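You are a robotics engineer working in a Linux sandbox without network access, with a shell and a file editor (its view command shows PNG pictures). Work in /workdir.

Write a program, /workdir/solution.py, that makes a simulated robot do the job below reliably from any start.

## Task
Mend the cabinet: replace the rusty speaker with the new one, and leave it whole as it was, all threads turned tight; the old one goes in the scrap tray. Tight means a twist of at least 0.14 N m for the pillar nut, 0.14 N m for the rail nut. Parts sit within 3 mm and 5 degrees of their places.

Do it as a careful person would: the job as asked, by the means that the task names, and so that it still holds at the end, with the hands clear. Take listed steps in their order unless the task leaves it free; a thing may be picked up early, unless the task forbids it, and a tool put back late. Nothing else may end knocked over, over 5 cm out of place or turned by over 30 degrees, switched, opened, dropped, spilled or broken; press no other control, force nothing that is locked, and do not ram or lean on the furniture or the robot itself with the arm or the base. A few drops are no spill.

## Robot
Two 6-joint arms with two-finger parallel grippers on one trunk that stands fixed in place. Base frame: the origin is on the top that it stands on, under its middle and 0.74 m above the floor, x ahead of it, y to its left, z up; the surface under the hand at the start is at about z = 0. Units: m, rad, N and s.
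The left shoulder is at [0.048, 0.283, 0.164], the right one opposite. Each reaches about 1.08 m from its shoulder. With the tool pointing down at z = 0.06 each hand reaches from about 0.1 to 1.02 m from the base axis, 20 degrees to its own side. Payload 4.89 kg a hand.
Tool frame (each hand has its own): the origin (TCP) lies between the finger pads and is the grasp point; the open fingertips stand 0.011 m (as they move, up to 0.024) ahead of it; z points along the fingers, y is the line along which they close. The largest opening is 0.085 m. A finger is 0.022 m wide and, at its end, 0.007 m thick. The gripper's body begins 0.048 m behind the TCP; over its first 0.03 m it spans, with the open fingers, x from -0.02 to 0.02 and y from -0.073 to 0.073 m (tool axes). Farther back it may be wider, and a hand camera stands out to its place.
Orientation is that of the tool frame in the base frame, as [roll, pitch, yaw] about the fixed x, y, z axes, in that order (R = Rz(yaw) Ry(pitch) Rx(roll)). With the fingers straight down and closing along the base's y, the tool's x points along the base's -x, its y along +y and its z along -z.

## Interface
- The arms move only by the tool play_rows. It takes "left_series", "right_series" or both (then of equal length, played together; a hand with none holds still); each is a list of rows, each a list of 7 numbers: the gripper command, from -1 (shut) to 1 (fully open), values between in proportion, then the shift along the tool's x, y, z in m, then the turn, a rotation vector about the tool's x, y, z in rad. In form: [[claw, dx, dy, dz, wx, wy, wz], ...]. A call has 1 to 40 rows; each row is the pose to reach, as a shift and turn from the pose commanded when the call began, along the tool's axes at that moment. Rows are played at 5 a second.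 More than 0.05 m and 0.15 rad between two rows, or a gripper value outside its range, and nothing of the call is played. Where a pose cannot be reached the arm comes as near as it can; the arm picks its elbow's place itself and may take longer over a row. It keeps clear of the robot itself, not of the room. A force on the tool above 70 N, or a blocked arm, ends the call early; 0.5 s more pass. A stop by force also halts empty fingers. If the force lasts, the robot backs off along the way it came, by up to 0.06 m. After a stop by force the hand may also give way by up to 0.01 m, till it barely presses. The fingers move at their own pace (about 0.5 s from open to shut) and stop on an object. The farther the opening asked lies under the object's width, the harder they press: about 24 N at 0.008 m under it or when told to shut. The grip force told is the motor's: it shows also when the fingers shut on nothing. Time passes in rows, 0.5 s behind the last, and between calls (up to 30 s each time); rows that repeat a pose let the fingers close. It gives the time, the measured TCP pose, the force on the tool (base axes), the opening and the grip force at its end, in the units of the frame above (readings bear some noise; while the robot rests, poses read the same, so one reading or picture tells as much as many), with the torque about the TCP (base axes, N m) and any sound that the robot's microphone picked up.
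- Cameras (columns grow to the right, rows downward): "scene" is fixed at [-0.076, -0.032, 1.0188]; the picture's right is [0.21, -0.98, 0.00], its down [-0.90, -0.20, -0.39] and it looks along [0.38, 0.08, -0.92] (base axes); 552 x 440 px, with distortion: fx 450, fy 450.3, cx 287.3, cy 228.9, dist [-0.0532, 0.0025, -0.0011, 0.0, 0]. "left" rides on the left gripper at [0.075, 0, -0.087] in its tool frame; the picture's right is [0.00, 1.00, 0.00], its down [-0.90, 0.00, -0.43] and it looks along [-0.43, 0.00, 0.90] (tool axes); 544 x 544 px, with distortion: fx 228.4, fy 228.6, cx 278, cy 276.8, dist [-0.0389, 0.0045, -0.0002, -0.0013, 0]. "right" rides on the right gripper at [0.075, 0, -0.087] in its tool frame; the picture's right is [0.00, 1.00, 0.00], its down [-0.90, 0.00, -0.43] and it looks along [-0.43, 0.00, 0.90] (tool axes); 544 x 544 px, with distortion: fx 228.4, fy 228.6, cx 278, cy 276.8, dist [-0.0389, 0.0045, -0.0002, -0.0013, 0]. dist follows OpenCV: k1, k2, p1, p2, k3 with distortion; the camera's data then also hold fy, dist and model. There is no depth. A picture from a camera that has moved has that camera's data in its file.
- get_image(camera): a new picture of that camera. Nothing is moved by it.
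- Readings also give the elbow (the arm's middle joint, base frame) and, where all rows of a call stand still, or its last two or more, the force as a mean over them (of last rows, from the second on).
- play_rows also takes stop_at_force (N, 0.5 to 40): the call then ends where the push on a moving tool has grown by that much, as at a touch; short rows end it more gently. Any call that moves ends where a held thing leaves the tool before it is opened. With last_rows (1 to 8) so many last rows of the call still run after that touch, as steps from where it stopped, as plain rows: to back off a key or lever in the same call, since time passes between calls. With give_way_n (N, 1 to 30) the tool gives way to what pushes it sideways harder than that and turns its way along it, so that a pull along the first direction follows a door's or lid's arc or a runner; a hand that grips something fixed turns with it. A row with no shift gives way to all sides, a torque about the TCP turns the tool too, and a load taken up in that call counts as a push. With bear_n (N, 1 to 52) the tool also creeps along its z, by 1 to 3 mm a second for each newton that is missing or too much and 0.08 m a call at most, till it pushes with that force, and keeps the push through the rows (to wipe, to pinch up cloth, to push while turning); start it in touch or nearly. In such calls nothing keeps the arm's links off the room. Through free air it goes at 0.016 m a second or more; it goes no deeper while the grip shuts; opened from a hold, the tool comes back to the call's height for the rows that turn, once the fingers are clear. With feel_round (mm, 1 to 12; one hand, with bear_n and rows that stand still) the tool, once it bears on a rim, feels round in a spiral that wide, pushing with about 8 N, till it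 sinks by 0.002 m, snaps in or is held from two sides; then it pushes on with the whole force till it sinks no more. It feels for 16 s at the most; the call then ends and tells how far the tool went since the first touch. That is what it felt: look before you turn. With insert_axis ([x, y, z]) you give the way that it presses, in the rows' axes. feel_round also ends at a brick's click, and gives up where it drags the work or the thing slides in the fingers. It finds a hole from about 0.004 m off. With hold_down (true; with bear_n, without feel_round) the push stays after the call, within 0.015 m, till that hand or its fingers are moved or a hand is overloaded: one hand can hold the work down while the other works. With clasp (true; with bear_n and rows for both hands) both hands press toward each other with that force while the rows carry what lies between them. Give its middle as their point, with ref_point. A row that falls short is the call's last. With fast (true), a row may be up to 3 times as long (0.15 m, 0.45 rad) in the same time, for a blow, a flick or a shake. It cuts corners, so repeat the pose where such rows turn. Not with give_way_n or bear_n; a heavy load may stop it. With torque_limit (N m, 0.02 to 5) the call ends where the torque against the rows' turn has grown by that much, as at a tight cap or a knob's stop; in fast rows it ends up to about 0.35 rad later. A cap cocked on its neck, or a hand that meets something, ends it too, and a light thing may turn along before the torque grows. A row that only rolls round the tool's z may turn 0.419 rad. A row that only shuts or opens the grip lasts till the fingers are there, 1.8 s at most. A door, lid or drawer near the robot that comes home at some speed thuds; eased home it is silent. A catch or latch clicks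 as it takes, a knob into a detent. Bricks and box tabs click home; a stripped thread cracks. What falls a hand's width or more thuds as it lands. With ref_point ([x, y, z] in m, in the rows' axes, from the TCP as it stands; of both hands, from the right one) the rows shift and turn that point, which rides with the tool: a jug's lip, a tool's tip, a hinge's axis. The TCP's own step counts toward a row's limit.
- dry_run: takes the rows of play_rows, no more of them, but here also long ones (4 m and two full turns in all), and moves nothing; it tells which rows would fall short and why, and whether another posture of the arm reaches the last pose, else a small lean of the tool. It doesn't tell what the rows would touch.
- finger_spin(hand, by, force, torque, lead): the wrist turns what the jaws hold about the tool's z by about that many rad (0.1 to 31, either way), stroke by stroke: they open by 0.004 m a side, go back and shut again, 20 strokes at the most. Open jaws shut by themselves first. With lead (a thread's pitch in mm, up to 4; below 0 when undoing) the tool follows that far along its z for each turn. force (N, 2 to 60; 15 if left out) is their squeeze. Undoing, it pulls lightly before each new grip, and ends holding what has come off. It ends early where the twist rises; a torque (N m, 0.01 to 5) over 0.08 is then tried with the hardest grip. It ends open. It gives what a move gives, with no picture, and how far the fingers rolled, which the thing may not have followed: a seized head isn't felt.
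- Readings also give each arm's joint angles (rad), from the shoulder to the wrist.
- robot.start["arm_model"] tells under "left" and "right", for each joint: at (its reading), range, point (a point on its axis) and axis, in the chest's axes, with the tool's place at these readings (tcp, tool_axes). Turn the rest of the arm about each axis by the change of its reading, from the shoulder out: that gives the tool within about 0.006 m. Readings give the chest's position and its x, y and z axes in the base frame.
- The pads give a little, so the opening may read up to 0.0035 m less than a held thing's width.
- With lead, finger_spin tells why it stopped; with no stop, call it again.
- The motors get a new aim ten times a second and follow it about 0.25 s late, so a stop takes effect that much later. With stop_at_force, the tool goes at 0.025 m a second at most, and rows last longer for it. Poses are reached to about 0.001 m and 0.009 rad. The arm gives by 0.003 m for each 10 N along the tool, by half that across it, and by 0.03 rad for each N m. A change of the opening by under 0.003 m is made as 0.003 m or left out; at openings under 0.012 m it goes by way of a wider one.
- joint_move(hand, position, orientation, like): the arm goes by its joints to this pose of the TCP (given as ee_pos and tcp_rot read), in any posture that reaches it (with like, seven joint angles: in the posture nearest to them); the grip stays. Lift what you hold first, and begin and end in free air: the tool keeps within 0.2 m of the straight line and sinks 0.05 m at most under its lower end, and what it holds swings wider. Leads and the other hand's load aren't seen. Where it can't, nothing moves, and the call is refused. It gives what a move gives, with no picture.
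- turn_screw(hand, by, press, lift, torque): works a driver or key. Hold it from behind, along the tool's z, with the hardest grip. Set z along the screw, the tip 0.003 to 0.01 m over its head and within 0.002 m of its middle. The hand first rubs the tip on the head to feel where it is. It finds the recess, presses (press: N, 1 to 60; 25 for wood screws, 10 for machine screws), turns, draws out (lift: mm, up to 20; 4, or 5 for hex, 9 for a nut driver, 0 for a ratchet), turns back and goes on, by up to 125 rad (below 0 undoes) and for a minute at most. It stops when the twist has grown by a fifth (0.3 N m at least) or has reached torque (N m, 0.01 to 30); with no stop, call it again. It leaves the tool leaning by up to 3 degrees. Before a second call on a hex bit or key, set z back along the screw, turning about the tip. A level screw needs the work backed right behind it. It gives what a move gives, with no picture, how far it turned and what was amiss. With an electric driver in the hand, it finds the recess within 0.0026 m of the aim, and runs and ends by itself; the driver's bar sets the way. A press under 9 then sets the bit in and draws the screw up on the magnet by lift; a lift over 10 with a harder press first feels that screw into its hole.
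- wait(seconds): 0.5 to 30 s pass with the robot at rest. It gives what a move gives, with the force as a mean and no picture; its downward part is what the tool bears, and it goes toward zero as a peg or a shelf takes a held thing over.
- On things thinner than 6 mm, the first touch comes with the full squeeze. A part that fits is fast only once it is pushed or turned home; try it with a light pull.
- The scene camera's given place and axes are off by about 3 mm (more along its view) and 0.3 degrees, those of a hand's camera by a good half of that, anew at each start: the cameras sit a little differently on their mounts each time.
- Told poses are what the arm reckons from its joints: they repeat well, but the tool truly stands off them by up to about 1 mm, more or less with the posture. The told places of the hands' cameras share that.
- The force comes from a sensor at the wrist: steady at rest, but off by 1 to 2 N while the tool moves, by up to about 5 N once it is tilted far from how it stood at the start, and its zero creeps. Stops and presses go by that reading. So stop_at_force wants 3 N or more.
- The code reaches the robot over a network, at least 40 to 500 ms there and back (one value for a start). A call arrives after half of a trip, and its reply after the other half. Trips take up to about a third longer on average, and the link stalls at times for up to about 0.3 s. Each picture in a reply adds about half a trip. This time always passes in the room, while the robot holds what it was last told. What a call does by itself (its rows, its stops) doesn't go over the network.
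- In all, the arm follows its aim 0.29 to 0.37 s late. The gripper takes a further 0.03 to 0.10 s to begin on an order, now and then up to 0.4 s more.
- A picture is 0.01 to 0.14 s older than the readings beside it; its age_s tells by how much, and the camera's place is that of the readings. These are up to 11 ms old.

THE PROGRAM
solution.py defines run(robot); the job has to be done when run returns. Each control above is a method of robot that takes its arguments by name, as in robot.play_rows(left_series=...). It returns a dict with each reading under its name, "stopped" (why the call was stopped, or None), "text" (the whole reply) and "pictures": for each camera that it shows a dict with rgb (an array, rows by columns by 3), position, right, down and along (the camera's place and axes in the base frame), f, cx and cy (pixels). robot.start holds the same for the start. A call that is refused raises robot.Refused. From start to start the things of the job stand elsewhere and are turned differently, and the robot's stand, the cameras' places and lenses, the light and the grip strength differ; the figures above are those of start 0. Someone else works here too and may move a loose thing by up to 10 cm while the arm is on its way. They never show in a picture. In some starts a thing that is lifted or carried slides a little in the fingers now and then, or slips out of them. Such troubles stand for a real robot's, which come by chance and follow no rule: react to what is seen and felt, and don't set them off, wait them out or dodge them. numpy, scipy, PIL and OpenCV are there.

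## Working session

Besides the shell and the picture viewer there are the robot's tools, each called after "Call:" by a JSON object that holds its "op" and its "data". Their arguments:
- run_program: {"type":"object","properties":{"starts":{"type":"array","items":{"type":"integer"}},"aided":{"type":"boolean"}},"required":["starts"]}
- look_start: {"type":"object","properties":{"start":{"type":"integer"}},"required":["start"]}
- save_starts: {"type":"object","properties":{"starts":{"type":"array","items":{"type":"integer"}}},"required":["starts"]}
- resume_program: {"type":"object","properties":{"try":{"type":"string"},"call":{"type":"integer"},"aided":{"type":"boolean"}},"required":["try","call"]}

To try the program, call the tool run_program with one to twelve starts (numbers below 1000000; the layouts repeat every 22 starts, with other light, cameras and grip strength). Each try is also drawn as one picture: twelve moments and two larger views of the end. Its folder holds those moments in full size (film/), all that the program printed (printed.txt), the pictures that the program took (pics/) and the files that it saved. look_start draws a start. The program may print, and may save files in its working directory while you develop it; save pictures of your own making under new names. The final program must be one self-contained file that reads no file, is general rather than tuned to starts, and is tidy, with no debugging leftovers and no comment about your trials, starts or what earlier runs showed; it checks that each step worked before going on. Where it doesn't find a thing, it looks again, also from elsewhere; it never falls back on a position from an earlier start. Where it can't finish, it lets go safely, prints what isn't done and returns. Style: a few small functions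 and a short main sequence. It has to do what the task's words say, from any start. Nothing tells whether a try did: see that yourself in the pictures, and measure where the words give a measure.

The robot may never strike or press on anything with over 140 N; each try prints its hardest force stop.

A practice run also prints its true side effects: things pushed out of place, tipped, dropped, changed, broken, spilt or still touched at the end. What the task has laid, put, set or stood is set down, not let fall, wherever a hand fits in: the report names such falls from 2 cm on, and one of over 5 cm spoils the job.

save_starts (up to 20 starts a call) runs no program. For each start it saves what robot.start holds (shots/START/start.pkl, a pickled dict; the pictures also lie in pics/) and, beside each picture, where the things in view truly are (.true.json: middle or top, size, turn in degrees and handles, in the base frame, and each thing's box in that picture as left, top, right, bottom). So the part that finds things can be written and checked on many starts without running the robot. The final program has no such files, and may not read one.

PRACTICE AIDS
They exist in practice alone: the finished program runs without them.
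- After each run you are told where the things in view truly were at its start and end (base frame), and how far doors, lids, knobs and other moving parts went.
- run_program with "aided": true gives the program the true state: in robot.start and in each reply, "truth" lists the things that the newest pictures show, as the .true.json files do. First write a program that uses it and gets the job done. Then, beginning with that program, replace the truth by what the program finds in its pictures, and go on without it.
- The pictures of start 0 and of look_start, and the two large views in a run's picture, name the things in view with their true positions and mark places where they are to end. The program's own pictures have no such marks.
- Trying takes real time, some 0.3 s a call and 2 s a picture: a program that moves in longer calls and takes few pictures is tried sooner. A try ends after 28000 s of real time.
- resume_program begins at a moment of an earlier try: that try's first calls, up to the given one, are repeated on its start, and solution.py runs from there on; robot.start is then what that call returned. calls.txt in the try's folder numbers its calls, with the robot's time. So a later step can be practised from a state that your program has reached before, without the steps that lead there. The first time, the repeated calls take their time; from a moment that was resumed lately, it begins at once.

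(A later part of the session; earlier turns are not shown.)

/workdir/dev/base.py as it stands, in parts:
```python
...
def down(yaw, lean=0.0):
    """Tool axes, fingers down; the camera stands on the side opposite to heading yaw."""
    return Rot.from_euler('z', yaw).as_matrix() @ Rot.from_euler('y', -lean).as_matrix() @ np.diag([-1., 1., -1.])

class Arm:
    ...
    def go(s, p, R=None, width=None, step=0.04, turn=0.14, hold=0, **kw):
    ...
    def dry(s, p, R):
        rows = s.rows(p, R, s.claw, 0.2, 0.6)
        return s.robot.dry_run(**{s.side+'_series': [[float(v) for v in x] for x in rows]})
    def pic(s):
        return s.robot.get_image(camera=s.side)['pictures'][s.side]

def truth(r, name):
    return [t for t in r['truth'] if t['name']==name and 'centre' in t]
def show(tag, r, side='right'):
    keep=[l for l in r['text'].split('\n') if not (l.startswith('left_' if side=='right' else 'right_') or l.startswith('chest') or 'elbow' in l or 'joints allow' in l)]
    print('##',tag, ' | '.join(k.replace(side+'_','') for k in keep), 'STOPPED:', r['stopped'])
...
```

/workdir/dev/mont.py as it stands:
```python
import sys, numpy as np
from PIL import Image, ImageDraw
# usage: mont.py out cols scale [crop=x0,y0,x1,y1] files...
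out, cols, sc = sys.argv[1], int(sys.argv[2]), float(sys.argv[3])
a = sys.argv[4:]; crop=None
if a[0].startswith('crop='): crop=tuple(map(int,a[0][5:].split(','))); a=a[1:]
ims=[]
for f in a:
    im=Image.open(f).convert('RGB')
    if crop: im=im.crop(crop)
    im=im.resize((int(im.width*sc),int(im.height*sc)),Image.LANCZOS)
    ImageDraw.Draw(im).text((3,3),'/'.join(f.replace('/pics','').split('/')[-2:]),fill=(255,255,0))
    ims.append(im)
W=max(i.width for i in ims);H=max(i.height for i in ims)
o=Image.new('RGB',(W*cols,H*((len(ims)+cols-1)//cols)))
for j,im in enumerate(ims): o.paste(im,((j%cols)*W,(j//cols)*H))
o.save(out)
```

Call:
{"op": "run_program", "data": {"starts": [0], "aided": true}}

```text
start 0: the program ran to its end; ended at 198 s after 12 calls; force stops 0; side effects: cab nut is still touched; picture: runs/004_start0/film.png
truly, at the start (base frame, m): practice cabinet middle [0.2, -0.043, 0.054], turned -96.0 degrees; new speaker middle [0.081, 0.194, 0.026], turned -62.0 degrees; back rail middle [0.187, -0.042, 0.09], turned -96.0 degrees; pillar nut middle [0.15, 0.004, 0.05], turned -96.0 degrees; pillar nut middle [0.233, -0.004, 0.05], turned -96.0 degrees; pillar nut middle [0.141, -0.079, 0.05], turned -96.0 degrees; pillar nut middle [0.225, -0.088, 0.05], turned -96.0 degrees; rail nut middle [0.2, 0.087, 0.104], turned -96.0 degrees; rail nut middle [0.174, -0.17, 0.104], turned -96.0 degrees; rusty speaker middle [0.187, -0.042, 0.042], turned -96.0 degrees; scrap tray top [0.243, 0.25, 0.004], turned -90.0 degrees; leaflet middle [0.521, 0.088, 0.133], turned -104.0 degrees; scrap tray middle [0.243, 0.25, 0.014], turned -90.0 degrees
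truly, at the end (base frame, m): practice cabinet middle [0.199, -0.044, 0.054], turned -96.0 degrees; new speaker middle [0.081, 0.194, 0.026], turned -62.0 degrees; back rail middle [0.186, -0.042, 0.09], turned -96.0 degrees; pillar nut middle [0.149, 0.004, 0.05], turned -96.0 degrees; pillar nut middle [0.233, -0.005, 0.05], turned -96.0 degrees; pillar nut middle [0.14, -0.08, 0.05], turned -96.0 degrees; pillar nut middle [0.224, -0.088, 0.05], turned -96.0 degrees; rail nut middle [0.2, 0.086, 0.104], turned -96.0 degrees; rail nut middle [0.173, -0.17, 0.114], turned 10.0 degrees; rusty speaker middle [0.186, -0.042, 0.042], turned -96.0 degrees; scrap tray top [0.243, 0.25, 0.004], turned -90.0 degrees; leaflet middle [0.521, 0.088, 0.133], turned -104.0 degrees; scrap tray middle [0.243, 0.25, 0.014], turned -90.0 degrees
0.0] | width: 0.0344 | gripper_force: 0.0 | joint angles: [0.628, -0.534, 0.0, 2.529, 1.983, 1.566, -2.688] | fingers rolled: -14.312 | strokes: 6 STOPPED: None
dict_keys(['stopped', 'text', 't', 'left_ee_pos', 'left_tcp_rot', 'left_wrist_force', 'left_mean force', 'left_ft_torque', 'left_width', 'left_gripper_force', 'left_joint angles', 'left_elbow', 'right_ee_pos', 'right_tcp_rot', 'right_wrist_force', 'right_mean force', 'right_ft_torque', 'right_width', 'right_gripper_force', 'right_joint angles', 'right_elbow', 'chest position', 'chest axes', 'fingers rolled', 'strokes', 'truth', 'pictures']) 132.51661086082458
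    rail nut [([0.2, 0.086, 0.104], -96.0, 0), ([0.174, -0.17, 0.106], 9.0, 0)]
## spin t: 151.8 | ee_pos: [0.1727, -0.1709, 0.1274] | tcp_rot: [3.136, 0.009, 0.18] | wrist_force: [-0.4, 0.6, 0.2] | mean force: [-0.49, 0.57, 0.02] | ft_torque: [-0.08, -0.06, 0.02] | width: 0.0344 | gripper_force: 0.1 | joint angles: [0.634, -0.538, 0.0, 2.525, 1.977, 1.571, -2.686] | fingers rolled: -15.708 | strokes: 6 STOPPED: None
dict_keys(['stopped', 'text', 't', 'left_ee_pos', 'left_tcp_rot', 'left_wrist_force', 'left_mean force', 'left_ft_torque', 'left_width', 'left_gripper_force', 'left_joint angles', 'left_elbow', 'right_ee_pos', 'right_tcp_rot', 'right_wrist_force', 'right_mean force', 'right_ft_torque', 'right_width', 'right_gripper_force', 'right_joint angles', 'right_elbow', 'chest position', 'chest axes', 'fingers rolled', 'strokes', 'truth', 'pictures']) 135.7051281929016
    rail nut [([0.2, 0.086, 0.104], -96.0, 0), ([0.173, -0.17, 0.108], -170.0, 0)]
## spin t: 197.4 | ee_pos: [0.172, -0.1708, 0.1329] | tcp_rot: [3.136, 0.002, 0.173] | wrist_force: [-0.1, 0.5, -0.6] | ft_torque: [-0.08, -0.03, -0.01] | width: 0.022 | gripper_force: 23.6 | joint angles: [0.639, -0.55, 0.0, 2.515, 1.962, 1.574, -2.676] | fingers rolled: -9.425 | strokes: 4 | stopped: it has come off its thread and is still held STOPPED: it has come off its thread and is still held
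dict_keys(['stopped', 'text', 't', 'left_ee_pos', 'left_tcp_rot', 'left_wrist_force', 'left_ft_torque', 'left_width', 'left_gripper_force', 'left_joint angles', 'left_elbow', 'right_ee_pos', 'right_tcp_rot', 'right_wrist_force', 'right_ft_torque', 'right_width', 'right_gripper_force', 'right_joint angles', 'right_elbow', 'chest position', 'chest axes', 'fingers rolled', 'strokes', 'truth', 'pictures']) 88.87467288970947
    rail nut [([0.2, 0.086, 0.104], -96.0, 0), ([0.173, -0.17, 0.114], 10.0, 1)]
```

```bash
cd /workdir; grep -v dict_keys runs/004_start0/printed.txt; P=runs/004_start0/pics; ls $P; python3 dev/mont.py tmp/b.png 3 1.3 crop=80,100,480,460 $(ls $P/*_right.png | tail -n +2)
```

```text
## down t: 9.7 | ee_pos: [0.1738, -0.1708, 0.123] | tcp_rot: [3.138, 0.0, -1.571] | wrist_force: [0.0, 0.3, -0.7] | ft_torque: [-0.04, 0.0, 0.0] | width: 0.0401 | gripper_force: 0.1 | joint angles: [0.628, -0.536, 0.0, 2.538, 2.0, 1.569, -0.942] STOPPED: None
## spin t: 73.8 | ee_pos: [0.1731, -0.1708, 0.1253] | tcp_rot: [3.14, 0.014, 0.174] | wrist_force: [-0.7, 0.4, -0.4] | mean force: [-0.62, 0.37, -0.48] | ft_torque: [-0.06, -0.11, 0.0] | width: 0.0344 | gripper_force: 0.0 | joint angles: [0.628, -0.534, 0.0, 2.529, 1.983, 1.566, -2.688] | fingers rolled: -14.312 | strokes: 6 STOPPED: None
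    rail nut [([0.2, 0.086, 0.104], -96.0, 0), ([0.174, -0.17, 0.106], 9.0, 0)]
## spin t: 151.8 | ee_pos: [0.1727, -0.1709, 0.1274] | tcp_rot: [3.136, 0.009, 0.18] | wrist_force: [-0.4, 0.6, 0.2] | mean force: [-0.49, 0.57, 0.02] | ft_torque: [-0.08, -0.06, 0.02] | width: 0.0344 | gripper_force: 0.1 | joint angles: [0.634, -0.538, 0.0, 2.525, 1.977, 1.571, -2.686] | fingers rolled: -15.708 | strokes: 6 STOPPED: None
    rail nut [([0.2, 0.086, 0.104], -96.0, 0), ([0.173, -0.17, 0.108], -170.0, 0)]
## spin t: 197.4 | ee_pos: [0.172, -0.1708, 0.1329] | tcp_rot: [3.136, 0.002, 0.173] | wrist_force: [-0.1, 0.5, -0.6] | ft_torque: [-0.08, -0.03, -0.01] | width: 0.022 | gripper_force: 23.6 | joint angles: [0.639, -0.55, 0.0, 2.515, 1.962, 1.574, -2.676] | fingers rolled: -9.425 | strokes: 4 | stopped: it has come off its thread and is still held STOPPED: it has come off its thread and is still held
    rail nut [([0.2, 0.086, 0.104], -96.0, 0), ([0.173, -0.17, 0.114], 10.0, 1)]
000_left.json
000_left.png
000_right.json
000_right.png
000_scene.json
000_scene.png
005_right.json
005_right.png
007_right.json
007_right.png
010_right.json
010_right.png
013_right.json
013_right.png
016_right.json
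016_right.png
```

View /workdir/tmp/b.png

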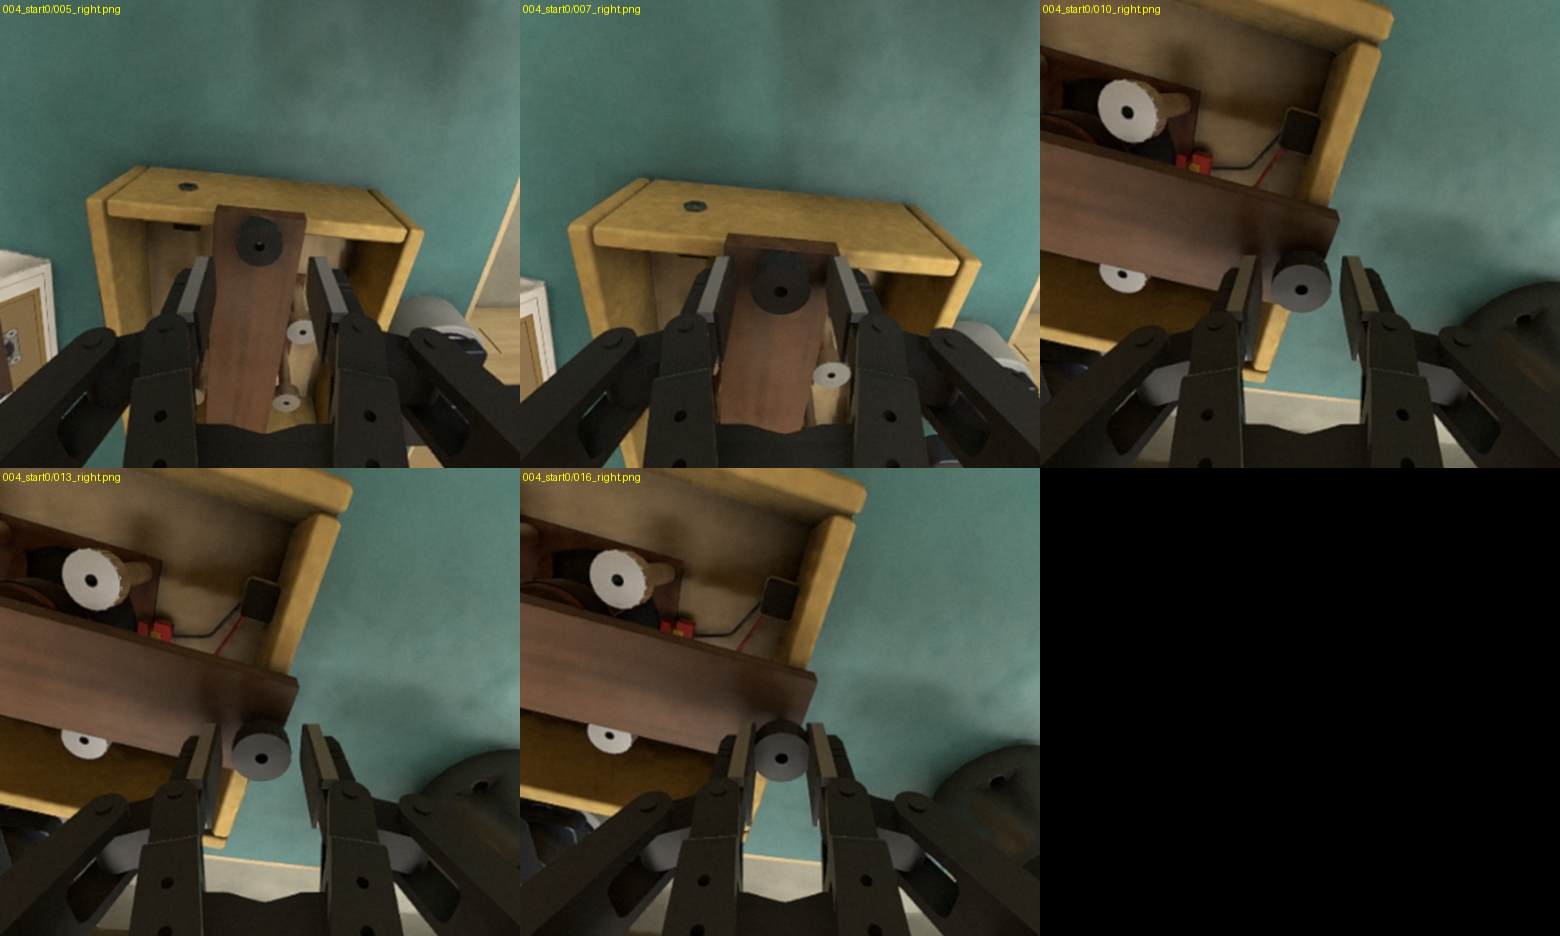

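```bash
cd /workdir; cat > dev/geo.py <<'EOF'
import numpy as np, cv2, json, pickle
from PIL import Image
def load(path):
    d=json.load(open(path.replace('.png','.json')))
    for k in ('position','right','down','along','dist'): d[k]=np.array(d[k],float)
    d['rgb']=np.array(Image.open(path).convert('RGB')); return d
def KK(c): return np.array([[c['f'],0,c['cx']],[0,c['fy'],c['cy']],[0,0,1.]])
def ray(c,uv):
    x=cv2.undistortPoints(np.array(uv,float).reshape(-1,1,2),KK(c),c['dist']).reshape(-1,2)
    return x[:,:1]*c['right']+x[:,1:]*c['down']+c['along']
def onz(c,uv,z):
    r=ray(c,uv); return c['position']+r*((z-c['position'][2])/r[:,2:3])
def proj(c,P):
    Q=(np.asarray(P,float)-c['position'])@np.array([c['right'],c['down'],c['along']]).T
    x,y=Q[...,0]/Q[...,2],Q[...,1]/Q[...,2]; k1,k2,p1,p2,k3=c['dist']; r=x*x+y*y; g=1+k1*r+k2*r*r
    return np.stack([c['f']*(x*g+2*p1*x*y+p2*(r+2*x*x))+c['cx'],c['fy']*(y*g+p1*(r+2*y*y)+2*p2*x*y)+c['cy']],-1)
def bird(c,ctr,half,z,res,yaw=0):
    a=np.arange(-half[0],half[0],res); b=np.arange(half[1],-half[1],-res)
    A,B=np.meshgrid(a,b); cs,sn=np.cos(yaw),np.sin(yaw)
    P=np.stack([ctr[0]+A*cs-B*sn,ctr[1]+A*sn+B*cs,A*0+z],-1)
    uv=proj(c,P).astype(np.float32)
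    return cv2.remap(c['rgb'],uv[...,0],uv[...,1],cv2.INTER_CUBIC)
EOF
python3 -c "
import sys; sys.path.insert(0,'dev')
from geo import *
ims=[]
for i in (0,1,2,4,5,8,9,13,14,18,20,21):
    c=pickle.load(open(f'shots/{i}/start.pkl','rb'))['pictures']['scene']
    im=bird(c,(0.3,0),(0.8,0.5),0,0.003,-np.pi/2).copy()
    for y in (-0.6,-0.5,0.5,0.6): cv2.line(im,(int((0.8-y)/0.003),0),(int((0.8-y)/0.003),400),(255,255,0),1)
    for x in (0,-0.1,0.6,0.7): cv2.line(im,(0,int((0.8-x)/0.003)),(600,int((0.8-x)/0.003)),(255,0,255),1)
    ims.append(im)
Image.fromarray(np.vstack([np.hstack(ims[k:k+3]) for k in range(0,12,3)])).save('tmp/a.png')
"
```

```text
(no output)
```

View /workdir/tmp/a.png

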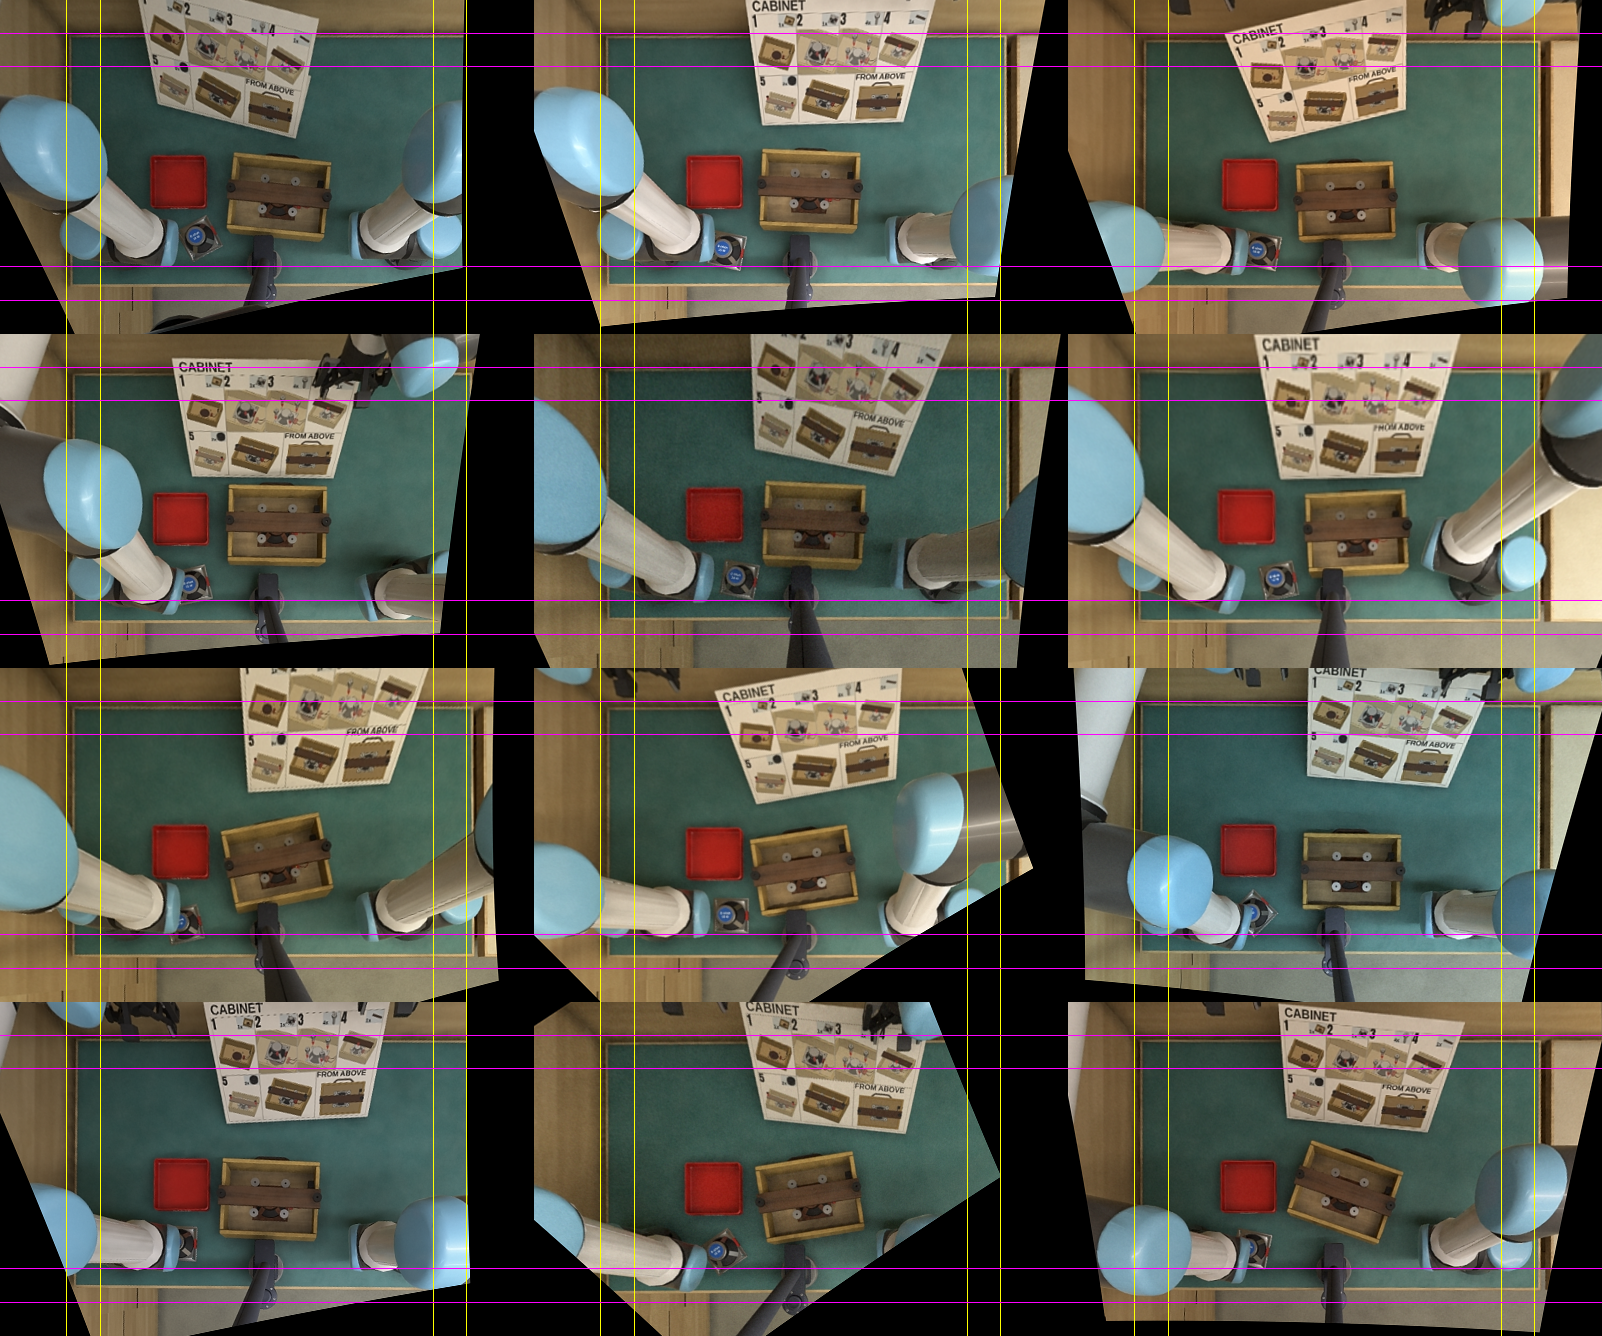

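```bash
cd /workdir; cat > dev/e3.py <<'EOF'
def run(robot):
    t0=time.time(); print(time.strftime('%T'))
    L, R = Arm(robot,'left'), Arm(robot,'right')
    c = truth(robot.start,'back rail')[0]; yaw=np.radians(c['yaw']); c=np.array(c['centre']); n = np.array(truth(robot.start,'new speaker')[0]['centre'])
    show('L1', L.go([0.40,0.15,0.55], step=0.048),'left')
    show('L2', L.go([0.15,0.10,0.66], down(-0.7), step=0.048),'left')
    show('L3', L.go([-0.02,0.14,0.68], down(-1.4), step=0.048),'left'); print(L.r['left_elbow'])
    R.go([R.p[0]-0.02,R.p[1],0.36]); R.go([0.28,-0.03,0.32], down(0), step=0.048); R.pic()
    show('v', R.go([0.22,0.08,0.28], down(np.pi/2), step=0.048)); R.pic()
    for d in ([0,0],[0.0,0.06],[-0.06,0.03],[-0.04,-0.08]):
      for a in (60,90,120):
        print(d, a, R.dry([n[0]+d[0],n[1]+d[1],0.06], down(np.radians(a)))['text'])
    show('n', R.go([n[0],n[1],0.12], down(np.pi/2), step=0.048)); R.pic()
    R.go([n[0],n[1],0.18])
    show('c', R.go([c[0],c[1],0.18], down(yaw+np.pi), step=0.048)); R.pic()
    print(time.time()-t0, time.strftime('%T'))
EOF
cat dev/base.py dev/e3.py > solution.py
```

```text
(no output)
```

Call:
{"op": "run_program", "data": {"starts": [2,3,5,7,9,10,11,13,14,18,20,21], "aided": true}}

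```text
start 2: the program ran to its end; ended at 18 s after 25 calls; force stops 0; side effects: none; picture: runs/005_start2/film.png
truly, at the start (base frame, m): practice cabinet middle [0.198, -0.034, 0.054], turned -88.0 degrees; new speaker middle [0.05, 0.221, 0.026], turned -101.0 degrees; back rail middle [0.185, -0.034, 0.09], turned -88.0 degrees; pillar nut middle [0.142, 0.006, 0.05], turned -88.0 degrees; pillar nut middle [0.226, 0.009, 0.05], turned -88.0 degrees; pillar nut middle [0.145, -0.078, 0.05], turned -88.0 degrees; pillar nut middle [0.229, -0.075, 0.05], turned -88.0 degrees; rail nut middle [0.18, 0.095, 0.104], turned -88.0 degrees; rail nut middle [0.191, -0.163, 0.104], turned -88.0 degrees; rusty speaker middle [0.185, -0.034, 0.042], turned -88.0 degrees; scrap tray top [0.243, 0.25, 0.004], turned -90.0 degrees; leaflet middle [0.519, 0.016, 0.133], turned -76.0 degrees; scrap tray middle [0.243, 0.25, 0.014], turned -90.0 degrees
truly, at the end (base frame, m): practice cabinet middle [0.198, -0.034, 0.054], turned -88.0 degrees; new speaker middle [0.05, 0.221, 0.026], turned -101.0 degrees; back rail middle [0.185, -0.034, 0.09], turned -88.0 degrees; pillar nut middle [0.142, 0.006, 0.05], turned -88.0 degrees; pillar nut middle [0.226, 0.009, 0.05], turned -88.0 degrees; pillar nut middle [0.145, -0.078, 0.05], turned -88.0 degrees; pillar nut middle [0.229, -0.075, 0.05], turned -88.0 degrees; rail nut middle [0.18, 0.095, 0.104], turned -88.0 degrees; rail nut middle [0.191, -0.163, 0.104], turned -88.0 degrees; rusty speaker middle [0.185, -0.034, 0.042], turned -88.0 degrees; scrap tray top [0.243, 0.25, 0.004], turned -90.0 degrees; scrap tray middle [0.243, 0.25, 0.014], turned -90.0 degrees; leaflet middle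 [0.519, 0.016, 0.133], turned -76.0 degrees
 [3.14, 0.005, -3.14] | wrist_force: [-0.3, -0.5, 0.0] | ft_torque: [0.08, -0.02, 0.01] | width: 0.0851 | gripper_force: 0.2 | joint angles: [0.358, -0.056, 0.0, 1.08, 1.03, 1.574, 0.36] STOPPED: None
## L2 t: 3.7 | ee_pos: [0.1496, 0.1013, 0.6594] | tcp_rot: [3.138, 0.005, 2.44] | wrist_force: [0.0, -0.8, 0.3] | ft_torque: [0.1, 0.02, 0.01] | width: 0.0851 | gripper_force: 0.1 | joint angles: [0.883, -0.079, 0.0, 0.723, 0.649, 1.574, 0.182] STOPPED: None
## L3 t: 5.4 | ee_pos: [-0.02, 0.1409, 0.6801] | tcp_rot: [3.14, 0.005, 1.744] | wrist_force: [-0.1, -0.5, -0.5] | ft_torque: [0.05, 0.02, 0.01] | width: 0.0851 | gripper_force: 0.1 | joint angles: [1.372, -0.11, 0.0, 0.654, 0.55, 1.573, -0.024] STOPPED: None
[0.044, 0.464, 0.5871]
## v t: 11.8 | ee_pos: [0.2197, 0.08, 0.2799] | tcp_rot: [-3.138, 0.0, -1.569] | wrist_force: [0.1, -0.5, 0.1] | ft_torque: [0.09, 0.02, 0.01] | width: 0.0851 | gripper_force: 0.1 | joint angles: [1.005, 0.051, 0.0, 1.691, 1.744, 1.573, -0.567] STOPPED: None
[0, 0] 60 every row is in reach
[0, 0] 90 every row is in reach
[0, 0] 120 every row is in reach
[0.0, 0.06] 60 every row is in reach
[0.0, 0.06] 90 every row is in reach
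[0.0, 0.06] 120 every row is in reach
[-0.06, 0.03] 60 every row is in reach
[-0.06, 0.03] 90 every row is in reach
[-0.06, 0.03] 120 every row is in reach
[-0.04, -0.08] 60 right hand would fall short: row 2 (row 2: the arm would meet the robot's body; short by 0.028 m and 0.052 rad; no clear posture reaches the last pose from here; it does with the tool turned by [-0.244, -0.07, 0.0] rad about the base axes)
[-0.04, -0.08] 90 right hand would fall short: row 2 (row 2: the arm would meet the robot's body; short by 0.028 m and 0.0 rad; another posture of the arm reaches the last pose)
[-0.04, -0.08] 120 right hand would fall short: row 2 (row 2: the arm would meet the robot's body; short by 0.028 m and 0.052 rad; another posture of the arm reaches the last pose)
## n t: 14.9 | ee_pos: [0.0499, 0.2209, 0.1196] | tcp_rot: [-3.138, -0.003, -1.571] | wrist_force: [0.3, -0.4, 0.0] | ft_torque: [0.07, 0.03, 0.01] | width: 0.0851 | gripper_force: 0.0 | joint angles: [1.377, 0.443, 0.0, 1.621, 2.063, 1.574, -0.192] STOPPED: None
## c t: 18.2 | ee_pos: [0.1843, -0.034, 0.1793] | tcp_rot: [3.138, 0.005, -1.534] | wrist_force: [0.3, -0.2, -0.1] | ft_torque: [0.01, 0.05, 0.01] | width: 0.0851 | gripper_force: 0.1 | joint angles: [0.92, -0.178, 0.0, 2.173, 1.997, 1.566, -0.688] STOPPED: None
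33.58058047294617 11:02:42

start 3: the program ran to its end; ended at 18 s after 25 calls; force stops 0; side effects: none; picture: runs/005_start3/film.png
truly, at the start (base frame, m): practice cabinet middle [0.231, -0.025, 0.054], turned -72.0 degrees; new speaker middle [0.045, 0.247, 0.026], turned -67.0 degrees; back rail middle [0.219, -0.028, 0.09], turned -72.0 degrees; pillar nut middle [0.166, -0.002, 0.05], turned -72.0 degrees; pillar nut middle [0.245, 0.025, 0.05], turned -72.0 degrees; pillar nut middle [0.192, -0.082, 0.05], turned -72.0 degrees; pillar nut middle [0.272, -0.055, 0.05], turned -72.0 degrees; rail nut middle [0.178, 0.094, 0.104], turned -72.0 degrees; rail nut middle [0.259, -0.151, 0.104], turned -72.0 degrees; rusty speaker middle [0.219, -0.028, 0.042], turned -72.0 degrees; scrap tray top [0.243, 0.25, 0.004], turned -90.0 degrees; leaflet middle [0.516, -0.032, 0.133], turned -86.0 degrees; scrap tray middle [0.243, 0.25, 0.014], turned -90.0 degrees
truly, at the end (base frame, m): practice cabinet middle [0.231, -0.025, 0.054], turned -72.0 degrees; new speaker middle [0.045, 0.247, 0.026], turned -67.0 degrees; back rail middle [0.219, -0.028, 0.09], turned -72.0 degrees; pillar nut middle [0.166, -0.002, 0.05], turned -72.0 degrees; pillar nut middle [0.245, 0.025, 0.05], turned -72.0 degrees; pillar nut middle [0.192, -0.082, 0.05], turned -72.0 degrees; pillar nut middle [0.272, -0.055, 0.05], turned -72.0 degrees; rail nut middle [0.178, 0.094, 0.104], turned -72.0 degrees; rail nut middle [0.259, -0.151, 0.104], turned -72.0 degrees; rusty speaker middle [0.219, -0.028, 0.042], turned -72.0 degrees; scrap tray top [0.243, 0.25, 0.004], turned -90.0 degrees; leaflet middle [0.516, -0.032, 0.133], turned -86.0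 degrees; scrap tray middle [0.243, 0.25, 0.014], turned -90.0 degrees
 0.06] 90 right hand would fall short: row 2 (row 2: the arm would meet the other arm; short by 0.041 m and 0.0 rad; no clear posture reaches the last pose from here; it does with the tool turned by [0.367, 0.367, 0.0] rad about the base axes)
[0.0, 0.06] 120 right hand would fall short: row 2 (row 2: the arm would meet the other arm; short by 0.042 m and 0.07 rad; no clear posture reaches the last pose from here)
[-0.06, 0.03] 60 right hand would fall short: row 2 (row 2: the arm would meet the other arm; short by 0.022 m and 0.035 rad; no clear posture reaches the last pose from here; it does with the tool turned by [0.244, 0.07, 0.0] rad about the base axes)
[-0.06, 0.03] 90 right hand would fall short: row 2 (row 2: the arm would meet the other arm; short by 0.012 m and 0.0 rad; no clear posture reaches the last pose from here; it does with the tool turned by [0.0, 0.262, 0.0] rad about the base axes)
[-0.06, 0.03] 120 right hand would fall short: row 2 (row 2: the arm would meet the other arm; short by 0.012 m and 0.017 rad; no clear posture reaches the last pose from here; it does with the tool turned by [0.07, 0.244, 0.0] rad about the base axes)
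[-0.04, -0.08] 60 right hand would fall short: row 2 (row 2: the arm would meet the robot's body; short by 0.014 m and 0.017 rad; no clear posture reaches the last pose from here; it does with the tool turned by [-0.14, -0.227, 0.0] rad about the base axes)
[-0.04, -0.08] 90 right hand would fall short: row 2 (row 2: the arm would meet the robot's body; short by 0.014 m and 0.0 rad; no clear posture reaches the last pose from here; it does with the tool turned by [-0.192, -0.192, 0.0] rad about the base axes)
[-0.04, -0.08] 120 right hand would fall short: row 2 (row 2: the arm would meet the robot's body; short by 0.014 m and 0.017 rad; no clear posture reaches the last pose from here; it does with the tool turned by [-0.07, -0.244, 0.0] rad about the base axes)
## n t: 14.8 | ee_pos: [0.0448, 0.2468, 0.1199] | tcp_rot: [-3.14, -0.007, -1.572] | wrist_force: [0.1, -0.9, 0.0] | ft_torque: [0.13, 0.0, 0.02] | width: 0.0853 | gripper_force: 0.1 | joint angles: [1.393, 0.501, 0.0, 1.531, 2.025, 1.574, -0.176] STOPPED: None
## c t: 18.0 | ee_pos: [0.2188, -0.0286, 0.1797] | tcp_rot: [3.136, 0.004, -1.257] | wrist_force: [0.0, -0.5, -0.2] | ft_torque: [0.06, 0.01, 0.01] | width: 0.0853 | gripper_force: 0.0 | joint angles: [0.86, -0.131, 0.0, 2.131, 1.998, 1.566, -1.025] STOPPED: None
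29.564098358154297 11:03:40

start 5: the program ran to its end; ended at 25 s after 25 calls; force stops 0; side effects: none; picture: runs/005_start5/film.png
truly, at the start (base frame, m): practice cabinet middle [0.209, -0.035, 0.054], turned -93.0 degrees; new speaker middle [0.058, 0.183, 0.026], turned -101.0 degrees; back rail middle [0.196, -0.034, 0.09], turned -93.0 degrees; pillar nut middle [0.156, 0.01, 0.05], turned -93.0 degrees; pillar nut middle [0.24, 0.006, 0.05], turned -93.0 degrees; pillar nut middle [0.152, -0.074, 0.05], turned -93.0 degrees; pillar nut middle [0.236, -0.078, 0.05], turned -93.0 degrees; rail nut middle [0.203, 0.095, 0.104], turned -93.0 degrees; rail nut middle [0.19, -0.163, 0.104], turned -93.0 degrees; rusty speaker middle [0.196, -0.034, 0.042], turned -93.0 degrees; scrap tray top [0.243, 0.25, 0.004], turned -90.0 degrees; leaflet middle [0.497, -0.09, 0.133], turned -101.0 degrees; scrap tray middle [0.243, 0.25, 0.014], turned -90.0 degrees
truly, at the end (base frame, m): practice cabinet middle [0.209, -0.035, 0.054], turned -93.0 degrees; new speaker middle [0.058, 0.183, 0.026], turned -101.0 degrees; back rail middle [0.196, -0.034, 0.09], turned -93.0 degrees; pillar nut middle [0.156, 0.01, 0.05], turned -93.0 degrees; pillar nut middle [0.24, 0.006, 0.05], turned -93.0 degrees; pillar nut middle [0.152, -0.074, 0.05], turned -93.0 degrees; pillar nut middle [0.236, -0.078, 0.05], turned -93.0 degrees; rail nut middle [0.203, 0.095, 0.104], turned -93.0 degrees; rail nut middle [0.19, -0.163, 0.104], turned -93.0 degrees; rusty speaker middle [0.196, -0.034, 0.042], turned -93.0 degrees; scrap tray top [0.243, 0.25, 0.004], turned -90.0 degrees; leaflet middle [0.497, -0.09, 0.133], turned -101.0 degrees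; scrap tray middle [0.243, 0.25, 0.014], turned -90.0 degrees
tcp_rot: [-3.14, 0.002, 2.442] | wrist_force: [0.2, -0.1, 0.1] | ft_torque: [0.02, 0.03, -0.01] | width: 0.0852 | gripper_force: 0.1 | joint angles: [0.88, -0.075, 0.0, 0.716, 0.644, 1.569, 0.18] | head pan, tilt: [0.148, 1.222] STOPPED: None
## L3 t: 6.3 | ee_pos: [-0.02, 0.1403, 0.6803] | tcp_rot: [3.138, 0.003, 1.744] | wrist_force: [0.2, -0.9, 0.4] | ft_torque: [0.13, 0.02, 0.0] | width: 0.0852 | gripper_force: 0.0 | joint angles: [1.374, -0.106, 0.0, 0.651, 0.548, 1.574, -0.024] | head pan, tilt: [0.148, 1.222] STOPPED: None
[0.0442, 0.4629, 0.5871]
## v t: 13.7 | ee_pos: [0.2188, 0.0802, 0.28] | tcp_rot: [-3.138, -0.005, -1.567] | wrist_force: [0.2, -0.5, 0.0] | ft_torque: [0.05, 0.01, 0.0] | width: 0.0852 | gripper_force: 0.1 | joint angles: [1.007, 0.051, 0.0, 1.689, 1.738, 1.576, -0.567] | head pan, tilt: [0.148, 1.222] STOPPED: None
[0, 0] 60 every row is in reach
[0, 0] 90 every row is in reach
[0, 0] 120 every row is in reach
[0.0, 0.06] 60 every row is in reach
[0.0, 0.06] 90 every row is in reach
[0.0, 0.06] 120 every row is in reach
[-0.06, 0.03] 60 every row is in reach
[-0.06, 0.03] 90 every row is in reach
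[-0.06, 0.03] 120 every row is in reach
[-0.04, -0.08] 60 right hand would fall short: row 2 (row 2: the arm would meet the robot's body; short by 0.033 m and 0.052 rad; no clear posture reaches the last pose from here; it does with the tool turned by [-0.227, 0.122, 0.0] rad about the base axes)
[-0.04, -0.08] 90 right hand would fall short: row 2 (row 2: the arm would meet the robot's body; short by 0.017 m and 0.0 rad; another posture of the arm reaches the last pose)
[-0.04, -0.08] 120 right hand would fall short: row 2 (row 2: the arm would meet the robot's body; short by 0.017 m and 0.035 rad; no clear posture reaches the last pose from here; it does with the tool turned by [-0.244, 0.07, 0.0] rad about the base axes)
## n t: 20.4 | ee_pos: [0.0565, 0.1821, 0.1206] | tcp_rot: [3.141, -0.003, -1.571] | wrist_force: [-0.5, 0.2, 0.5] | ft_torque: [-0.02, -0.06, 0.01] | width: 0.0852 | gripper_force: 0.0 | joint angles: [1.353, 0.361, 0.0, 1.742, 2.098, 1.573, -0.22] | head pan, tilt: [0.148, 1.222] STOPPED: None
## c t: 24.3 | ee_pos: [0.1948, -0.0342, 0.1801] | tcp_rot: [3.137, 0.005, -1.618] | wrist_force: [-0.8, -0.1, 0.4] | ft_torque: [-0.02, -0.12, 0.0] | width: 0.0852 | gripper_force: 0.0 | joint angles: [0.897, -0.171, 0.0, 2.164, 1.995, 1.564, -0.628] | head pan, tilt: [0.148, 1.222] STOPPED: None
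34.644054889678955 11:03:45

start 7: the program ran to its end; ended at 22 s after 25 calls; force stops 0; side effects: none; picture: runs/005_start7/film.png
truly, at the start (base frame, m): practice cabinet middle [0.213, -0.043, 0.054], turned -85.0 degrees; new speaker middle [0.071, 0.224, 0.026], turned -101.0 degrees; back rail middle [0.201, -0.044, 0.09], turned -85.0 degrees; pillar nut middle [0.156, -0.006, 0.05], turned -85.0 degrees; pillar nut middle [0.239, 0.001, 0.05], turned -85.0 degrees; pillar nut middle [0.162, -0.09, 0.05], turned -85.0 degrees; pillar nut middle [0.246, -0.083, 0.05], turned -85.0 degrees; rail nut middle [0.19, 0.084, 0.104], turned -85.0 degrees; rail nut middle [0.211, -0.173, 0.104], turned -85.0 degrees; rusty speaker middle [0.201, -0.044, 0.042], turned -85.0 degrees; scrap tray top [0.243, 0.25, 0.004], turned -90.0 degrees; leaflet middle [0.512, -0.081, 0.133], turned -84.0 degrees; scrap tray middle [0.243, 0.25, 0.014], turned -90.0 degrees
truly, at the end (base frame, m): practice cabinet middle [0.213, -0.043, 0.054], turned -85.0 degrees; new speaker middle [0.071, 0.224, 0.026], turned -101.0 degrees; back rail middle [0.201, -0.044, 0.09], turned -85.0 degrees; pillar nut middle [0.156, -0.006, 0.05], turned -85.0 degrees; pillar nut middle [0.239, 0.001, 0.05], turned -85.0 degrees; pillar nut middle [0.162, -0.09, 0.05], turned -85.0 degrees; pillar nut middle [0.246, -0.083, 0.05], turned -85.0 degrees; rail nut middle [0.19, 0.084, 0.104], turned -85.0 degrees; rail nut middle [0.211, -0.173, 0.104], turned -85.0 degrees; rusty speaker middle [0.201, -0.044, 0.042], turned -85.0 degrees; scrap tray top [0.243, 0.25, 0.004], turned -90.0 degrees; leaflet middle [0.512, -0.081, 0.133], turned -84.0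 degrees; scrap tray middle [0.243, 0.25, 0.014], turned -90.0 degrees
11:02:09
## L1 t: 1.8 | ee_pos: [0.3994, 0.1501, 0.5499] | tcp_rot: [-3.14, 0.003, -3.142] | wrist_force: [0.4, -0.3, -0.2] | ft_torque: [0.05, 0.06, 0.01] | width: 0.0851 | gripper_force: 0.1 | joint angles: [0.358, -0.056, 0.0, 1.082, 1.03, 1.571, 0.358] STOPPED: None
## L2 t: 3.9 | ee_pos: [0.15, 0.1008, 0.6601] | tcp_rot: [3.14, 0.0, 2.44] | wrist_force: [0.2, 0.1, 0.4] | ft_torque: [0.0, 0.04, -0.02] | width: 0.0851 | gripper_force: 0.0 | joint angles: [0.881, -0.072, 0.0, 0.712, 0.641, 1.573, 0.178] STOPPED: None
## L3 t: 6.0 | ee_pos: [-0.02, 0.141, 0.68] | tcp_rot: [-3.14, 0.0, 1.742] | wrist_force: [0.8, -0.2, -0.2] | ft_torque: [0.04, 0.12, 0.0] | width: 0.0851 | gripper_force: 0.2 | joint angles: [1.368, -0.106, 0.0, 0.649, 0.543, 1.569, -0.031] STOPPED: None
[0.0439, 0.4632, 0.5869]
## v t: 12.8 | ee_pos: [0.2202, 0.0801, 0.2797] | tcp_rot: [3.14, -0.005, -1.567] | wrist_force: [-0.3, -0.3, -0.7] | ft_torque: [0.04, -0.04, 0.02] | width: 0.0851 | gripper_force: 0.1 | joint angles: [1.004, 0.054, 0.0, 1.688, 1.737, 1.573, -0.571] STOPPED: None
[0, 0] 60 every row is in reach
[0, 0] 90 every row is in reach
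[0, 0] 120 every row is in reach
[0.0, 0.06] 60 every row is in reach
[0.0, 0.06] 90 right hand would fall short: row 2 (row 2: the arm would meet the other arm; short by 0.004 m and 0.0 rad; no clear posture reaches the last pose from here; it does with the tool turned by [0.0, 0.262, 0.0] rad about the base axes)
[0.0, 0.06] 120 right hand would fall short: row 2 (row 2: the arm would meet the other arm; short by 0.005 m and 0.0 rad; no clear posture reaches the last pose from here; it does with the tool turned by [0.122, -0.227, 0.0] rad about the base axes)
[-0.06, 0.03] 60 every row is in reach
[-0.06, 0.03] 90 every row is in reach
[-0.06, 0.03] 120 every row is in reach
[-0.04, -0.08] 60 every row is in reach
[-0.04, -0.08] 90 every row is in reach
[-0.04, -0.08] 120 every row is in reach
## n t: 17.4 | ee_pos: [0.0705, 0.2243, 0.1195] | tcp_rot: [-3.141, -0.007, -1.569] | wrist_force: [-0.1, -0.1, -0.4] | ft_torque: [0.04, 0.01, 0.04] | width: 0.0851 | gripper_force: 0.0 | joint angles: [1.346, 0.452, 0.0, 1.607, 2.053, 1.573, -0.229] STOPPED: None
## c t: 21.3 | ee_pos: [0.2009, -0.0444, 0.1795] | tcp_rot: [3.14, 0.0, -1.484] | wrist_force: [-0.6, -0.3, -0.6] | ft_torque: [0.02, -0.08, 0.02] | width: 0.0851 | gripper_force: 0.2 | joint angles: [0.871, -0.188, 0.0, 2.18, 1.991, 1.569, -0.787] STOPPED: None
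37.00808835029602 11:02:46

start 9: the program ran to its end; ended at 27 s after 25 calls; force stops 0; side effects: none; picture: runs/005_start9/film.png
truly, at the start (base frame, m): practice cabinet middle [0.207, -0.024, 0.054], turned -79.0 degrees; new speaker middle [0.034, 0.246, 0.026], turned -77.0 degrees; back rail middle [0.195, -0.026, 0.09], turned -79.0 degrees; pillar nut middle [0.146, 0.007, 0.05], turned -79.0 degrees; pillar nut middle [0.228, 0.023, 0.05], turned -79.0 degrees; pillar nut middle [0.162, -0.076, 0.05], turned -79.0 degrees; pillar nut middle [0.244, -0.059, 0.05], turned -79.0 degrees; rail nut middle [0.17, 0.1, 0.104], turned -79.0 degrees; rail nut middle [0.22, -0.153, 0.104], turned -79.0 degrees; rusty speaker middle [0.195, -0.026, 0.042], turned -79.0 degrees; scrap tray top [0.243, 0.25, 0.004], turned -90.0 degrees; leaflet middle [0.536, -0.149, 0.133], turned -86.0 degrees; scrap tray middle [0.243, 0.25, 0.014], turned -90.0 degrees
truly, at the end (base frame, m): practice cabinet middle [0.207, -0.024, 0.054], turned -79.0 degrees; new speaker middle [0.034, 0.246, 0.026], turned -77.0 degrees; back rail middle [0.195, -0.026, 0.09], turned -79.0 degrees; pillar nut middle [0.146, 0.007, 0.05], turned -79.0 degrees; pillar nut middle [0.228, 0.023, 0.05], turned -79.0 degrees; pillar nut middle [0.162, -0.076, 0.05], turned -79.0 degrees; pillar nut middle [0.244, -0.059, 0.05], turned -79.0 degrees; rail nut middle [0.17, 0.1, 0.104], turned -79.0 degrees; rail nut middle [0.22, -0.153, 0.104], turned -79.0 degrees; rusty speaker middle [0.195, -0.026, 0.042], turned -79.0 degrees; scrap tray top [0.243, 0.25, 0.004], turned -90.0 degrees; scrap tray middle [0.243, 0.25, 0.014], turned -90.0 degrees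; leaflet middle [0.536, -0.149, 0.133], turned -86.0 degrees
 meet the other arm; short by 0.041 m and 0.0 rad; no clear posture reaches the last pose from here; it does with the tool turned by [0.367, 0.367, 0.0] rad about the base axes)
[0.0, 0.06] 120 right hand would fall short: row 2 (row 2: the arm would meet the other arm; short by 0.043 m and 0.07 rad; no clear posture reaches the last pose from here)
[-0.06, 0.03] 60 right hand would fall short: row 2 (row 2: the arm would meet the other arm; short by 0.022 m and 0.035 rad; no clear posture reaches the last pose from here; it does with the tool turned by [0.244, 0.07, 0.0] rad about the base axes)
[-0.06, 0.03] 90 right hand would fall short: row 2 (row 2: the arm would meet the other arm; short by 0.019 m and 0.0 rad; no clear posture reaches the last pose from here; it does with the tool turned by [0.192, 0.192, 0.0] rad about the base axes)
[-0.06, 0.03] 120 right hand would fall short: row 2 (row 2: the arm would meet the other arm; short by 0.018 m and 0.017 rad; no clear posture reaches the last pose from here; it does with the tool turned by [0.07, 0.244, 0.0] rad about the base axes)
[-0.04, -0.08] 60 right hand would fall short: row 2 (row 2: the arm would meet the robot's body; short by 0.034 m and 0.052 rad; no clear posture reaches the last pose from here; it does with the tool turned by [-0.14, -0.227, 0.0] rad about the base axes)
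[-0.04, -0.08] 90 right hand would fall short: row 2 (row 2: the arm would meet the robot's body; short by 0.034 m and 0.0 rad; no clear posture reaches the last pose from here; it does with the tool turned by [-0.192, -0.192, 0.0] rad about the base axes)
[-0.04, -0.08] 120 right hand would fall short: row 2 (row 2: the arm would meet the robot's body; short by 0.034 m and 0.052 rad; no clear posture reaches the last pose from here; it does with the tool turned by [-0.07, -0.244, 0.0] rad about the base axes)
## n t: 21.6 | ee_pos: [0.0336, 0.2466, 0.1208] | tcp_rot: [-3.142, -0.002, -1.571] | wrist_force: [0.0, 0.9, 1.3] | ft_torque: [-0.12, 0.0, 0.0] | width: 0.0851 | gripper_force: 0.2 | joint angles: [1.408, 0.497, 0.0, 1.534, 2.03, 1.571, -0.162] | head pan, tilt: [0.316, 1.204] STOPPED: None
## c t: 26.1 | ee_pos: [0.195, -0.0257, 0.1802] | tcp_rot: [3.138, 0.003, -1.382] | wrist_force: [-0.5, 0.6, 0.7] | ft_torque: [-0.11, -0.07, 0.0] | width: 0.0851 | gripper_force: 0.1 | joint angles: [0.911, -0.148, 0.0, 2.145, 1.997, 1.566, -0.848] | head pan, tilt: [0.316, 1.204] STOPPED: None
40.24466586112976 11:03:21

start 10: the program ran to its end; ended at 22 s after 25 calls; force stops 0; side effects: none; picture: runs/005_start10/film.png
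truly, at the start (base frame, m): practice cabinet middle [0.235, -0.028, 0.054], turned -109.0 degrees; new speaker middle [0.067, 0.231, 0.026], turned -72.0 degrees; back rail middle [0.223, -0.024, 0.09], turned -109.0 degrees; pillar nut middle [0.197, 0.029, 0.05], turned -109.0 degrees; pillar nut middle [0.277, 0.002, 0.05], turned -109.0 degrees; pillar nut middle [0.17, -0.05, 0.05], turned -109.0 degrees; pillar nut middle [0.249, -0.078, 0.05], turned -109.0 degrees; rail nut middle [0.266, 0.098, 0.104], turned -109.0 degrees; rail nut middle [0.181, -0.146, 0.104], turned -109.0 degrees; rusty speaker middle [0.223, -0.024, 0.042], turned -109.0 degrees; scrap tray top [0.243, 0.25, 0.004], turned -90.0 degrees; leaflet middle [0.515, 0.032, 0.133], turned -89.0 degrees; scrap tray middle [0.243, 0.25, 0.014], turned -90.0 degrees
truly, at the end (base frame, m): practice cabinet middle [0.235, -0.028, 0.054], turned -109.0 degrees; new speaker middle [0.067, 0.231, 0.026], turned -72.0 degrees; back rail middle [0.223, -0.024, 0.09], turned -109.0 degrees; pillar nut middle [0.197, 0.029, 0.05], turned -109.0 degrees; pillar nut middle [0.277, 0.002, 0.05], turned -109.0 degrees; pillar nut middle [0.17, -0.05, 0.05], turned -109.0 degrees; pillar nut middle [0.249, -0.078, 0.05], turned -109.0 degrees; rail nut middle [0.266, 0.098, 0.104], turned -109.0 degrees; rail nut middle [0.181, -0.146, 0.104], turned -109.0 degrees; rusty speaker middle [0.223, -0.024, 0.042], turned -109.0 degrees; scrap tray top [0.243, 0.25, 0.004], turned -90.0 degrees; leaflet middle [0.515, 0.032, 0.133], turned -89.0 degrees; scrap tray middle [0.243, 0.25, 0.014], turned -90.0 degrees
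0.02] | width: 0.0851 | gripper_force: 0.1 | joint angles: [0.36, -0.056, 0.0, 1.082, 1.031, 1.574, 0.36] STOPPED: None
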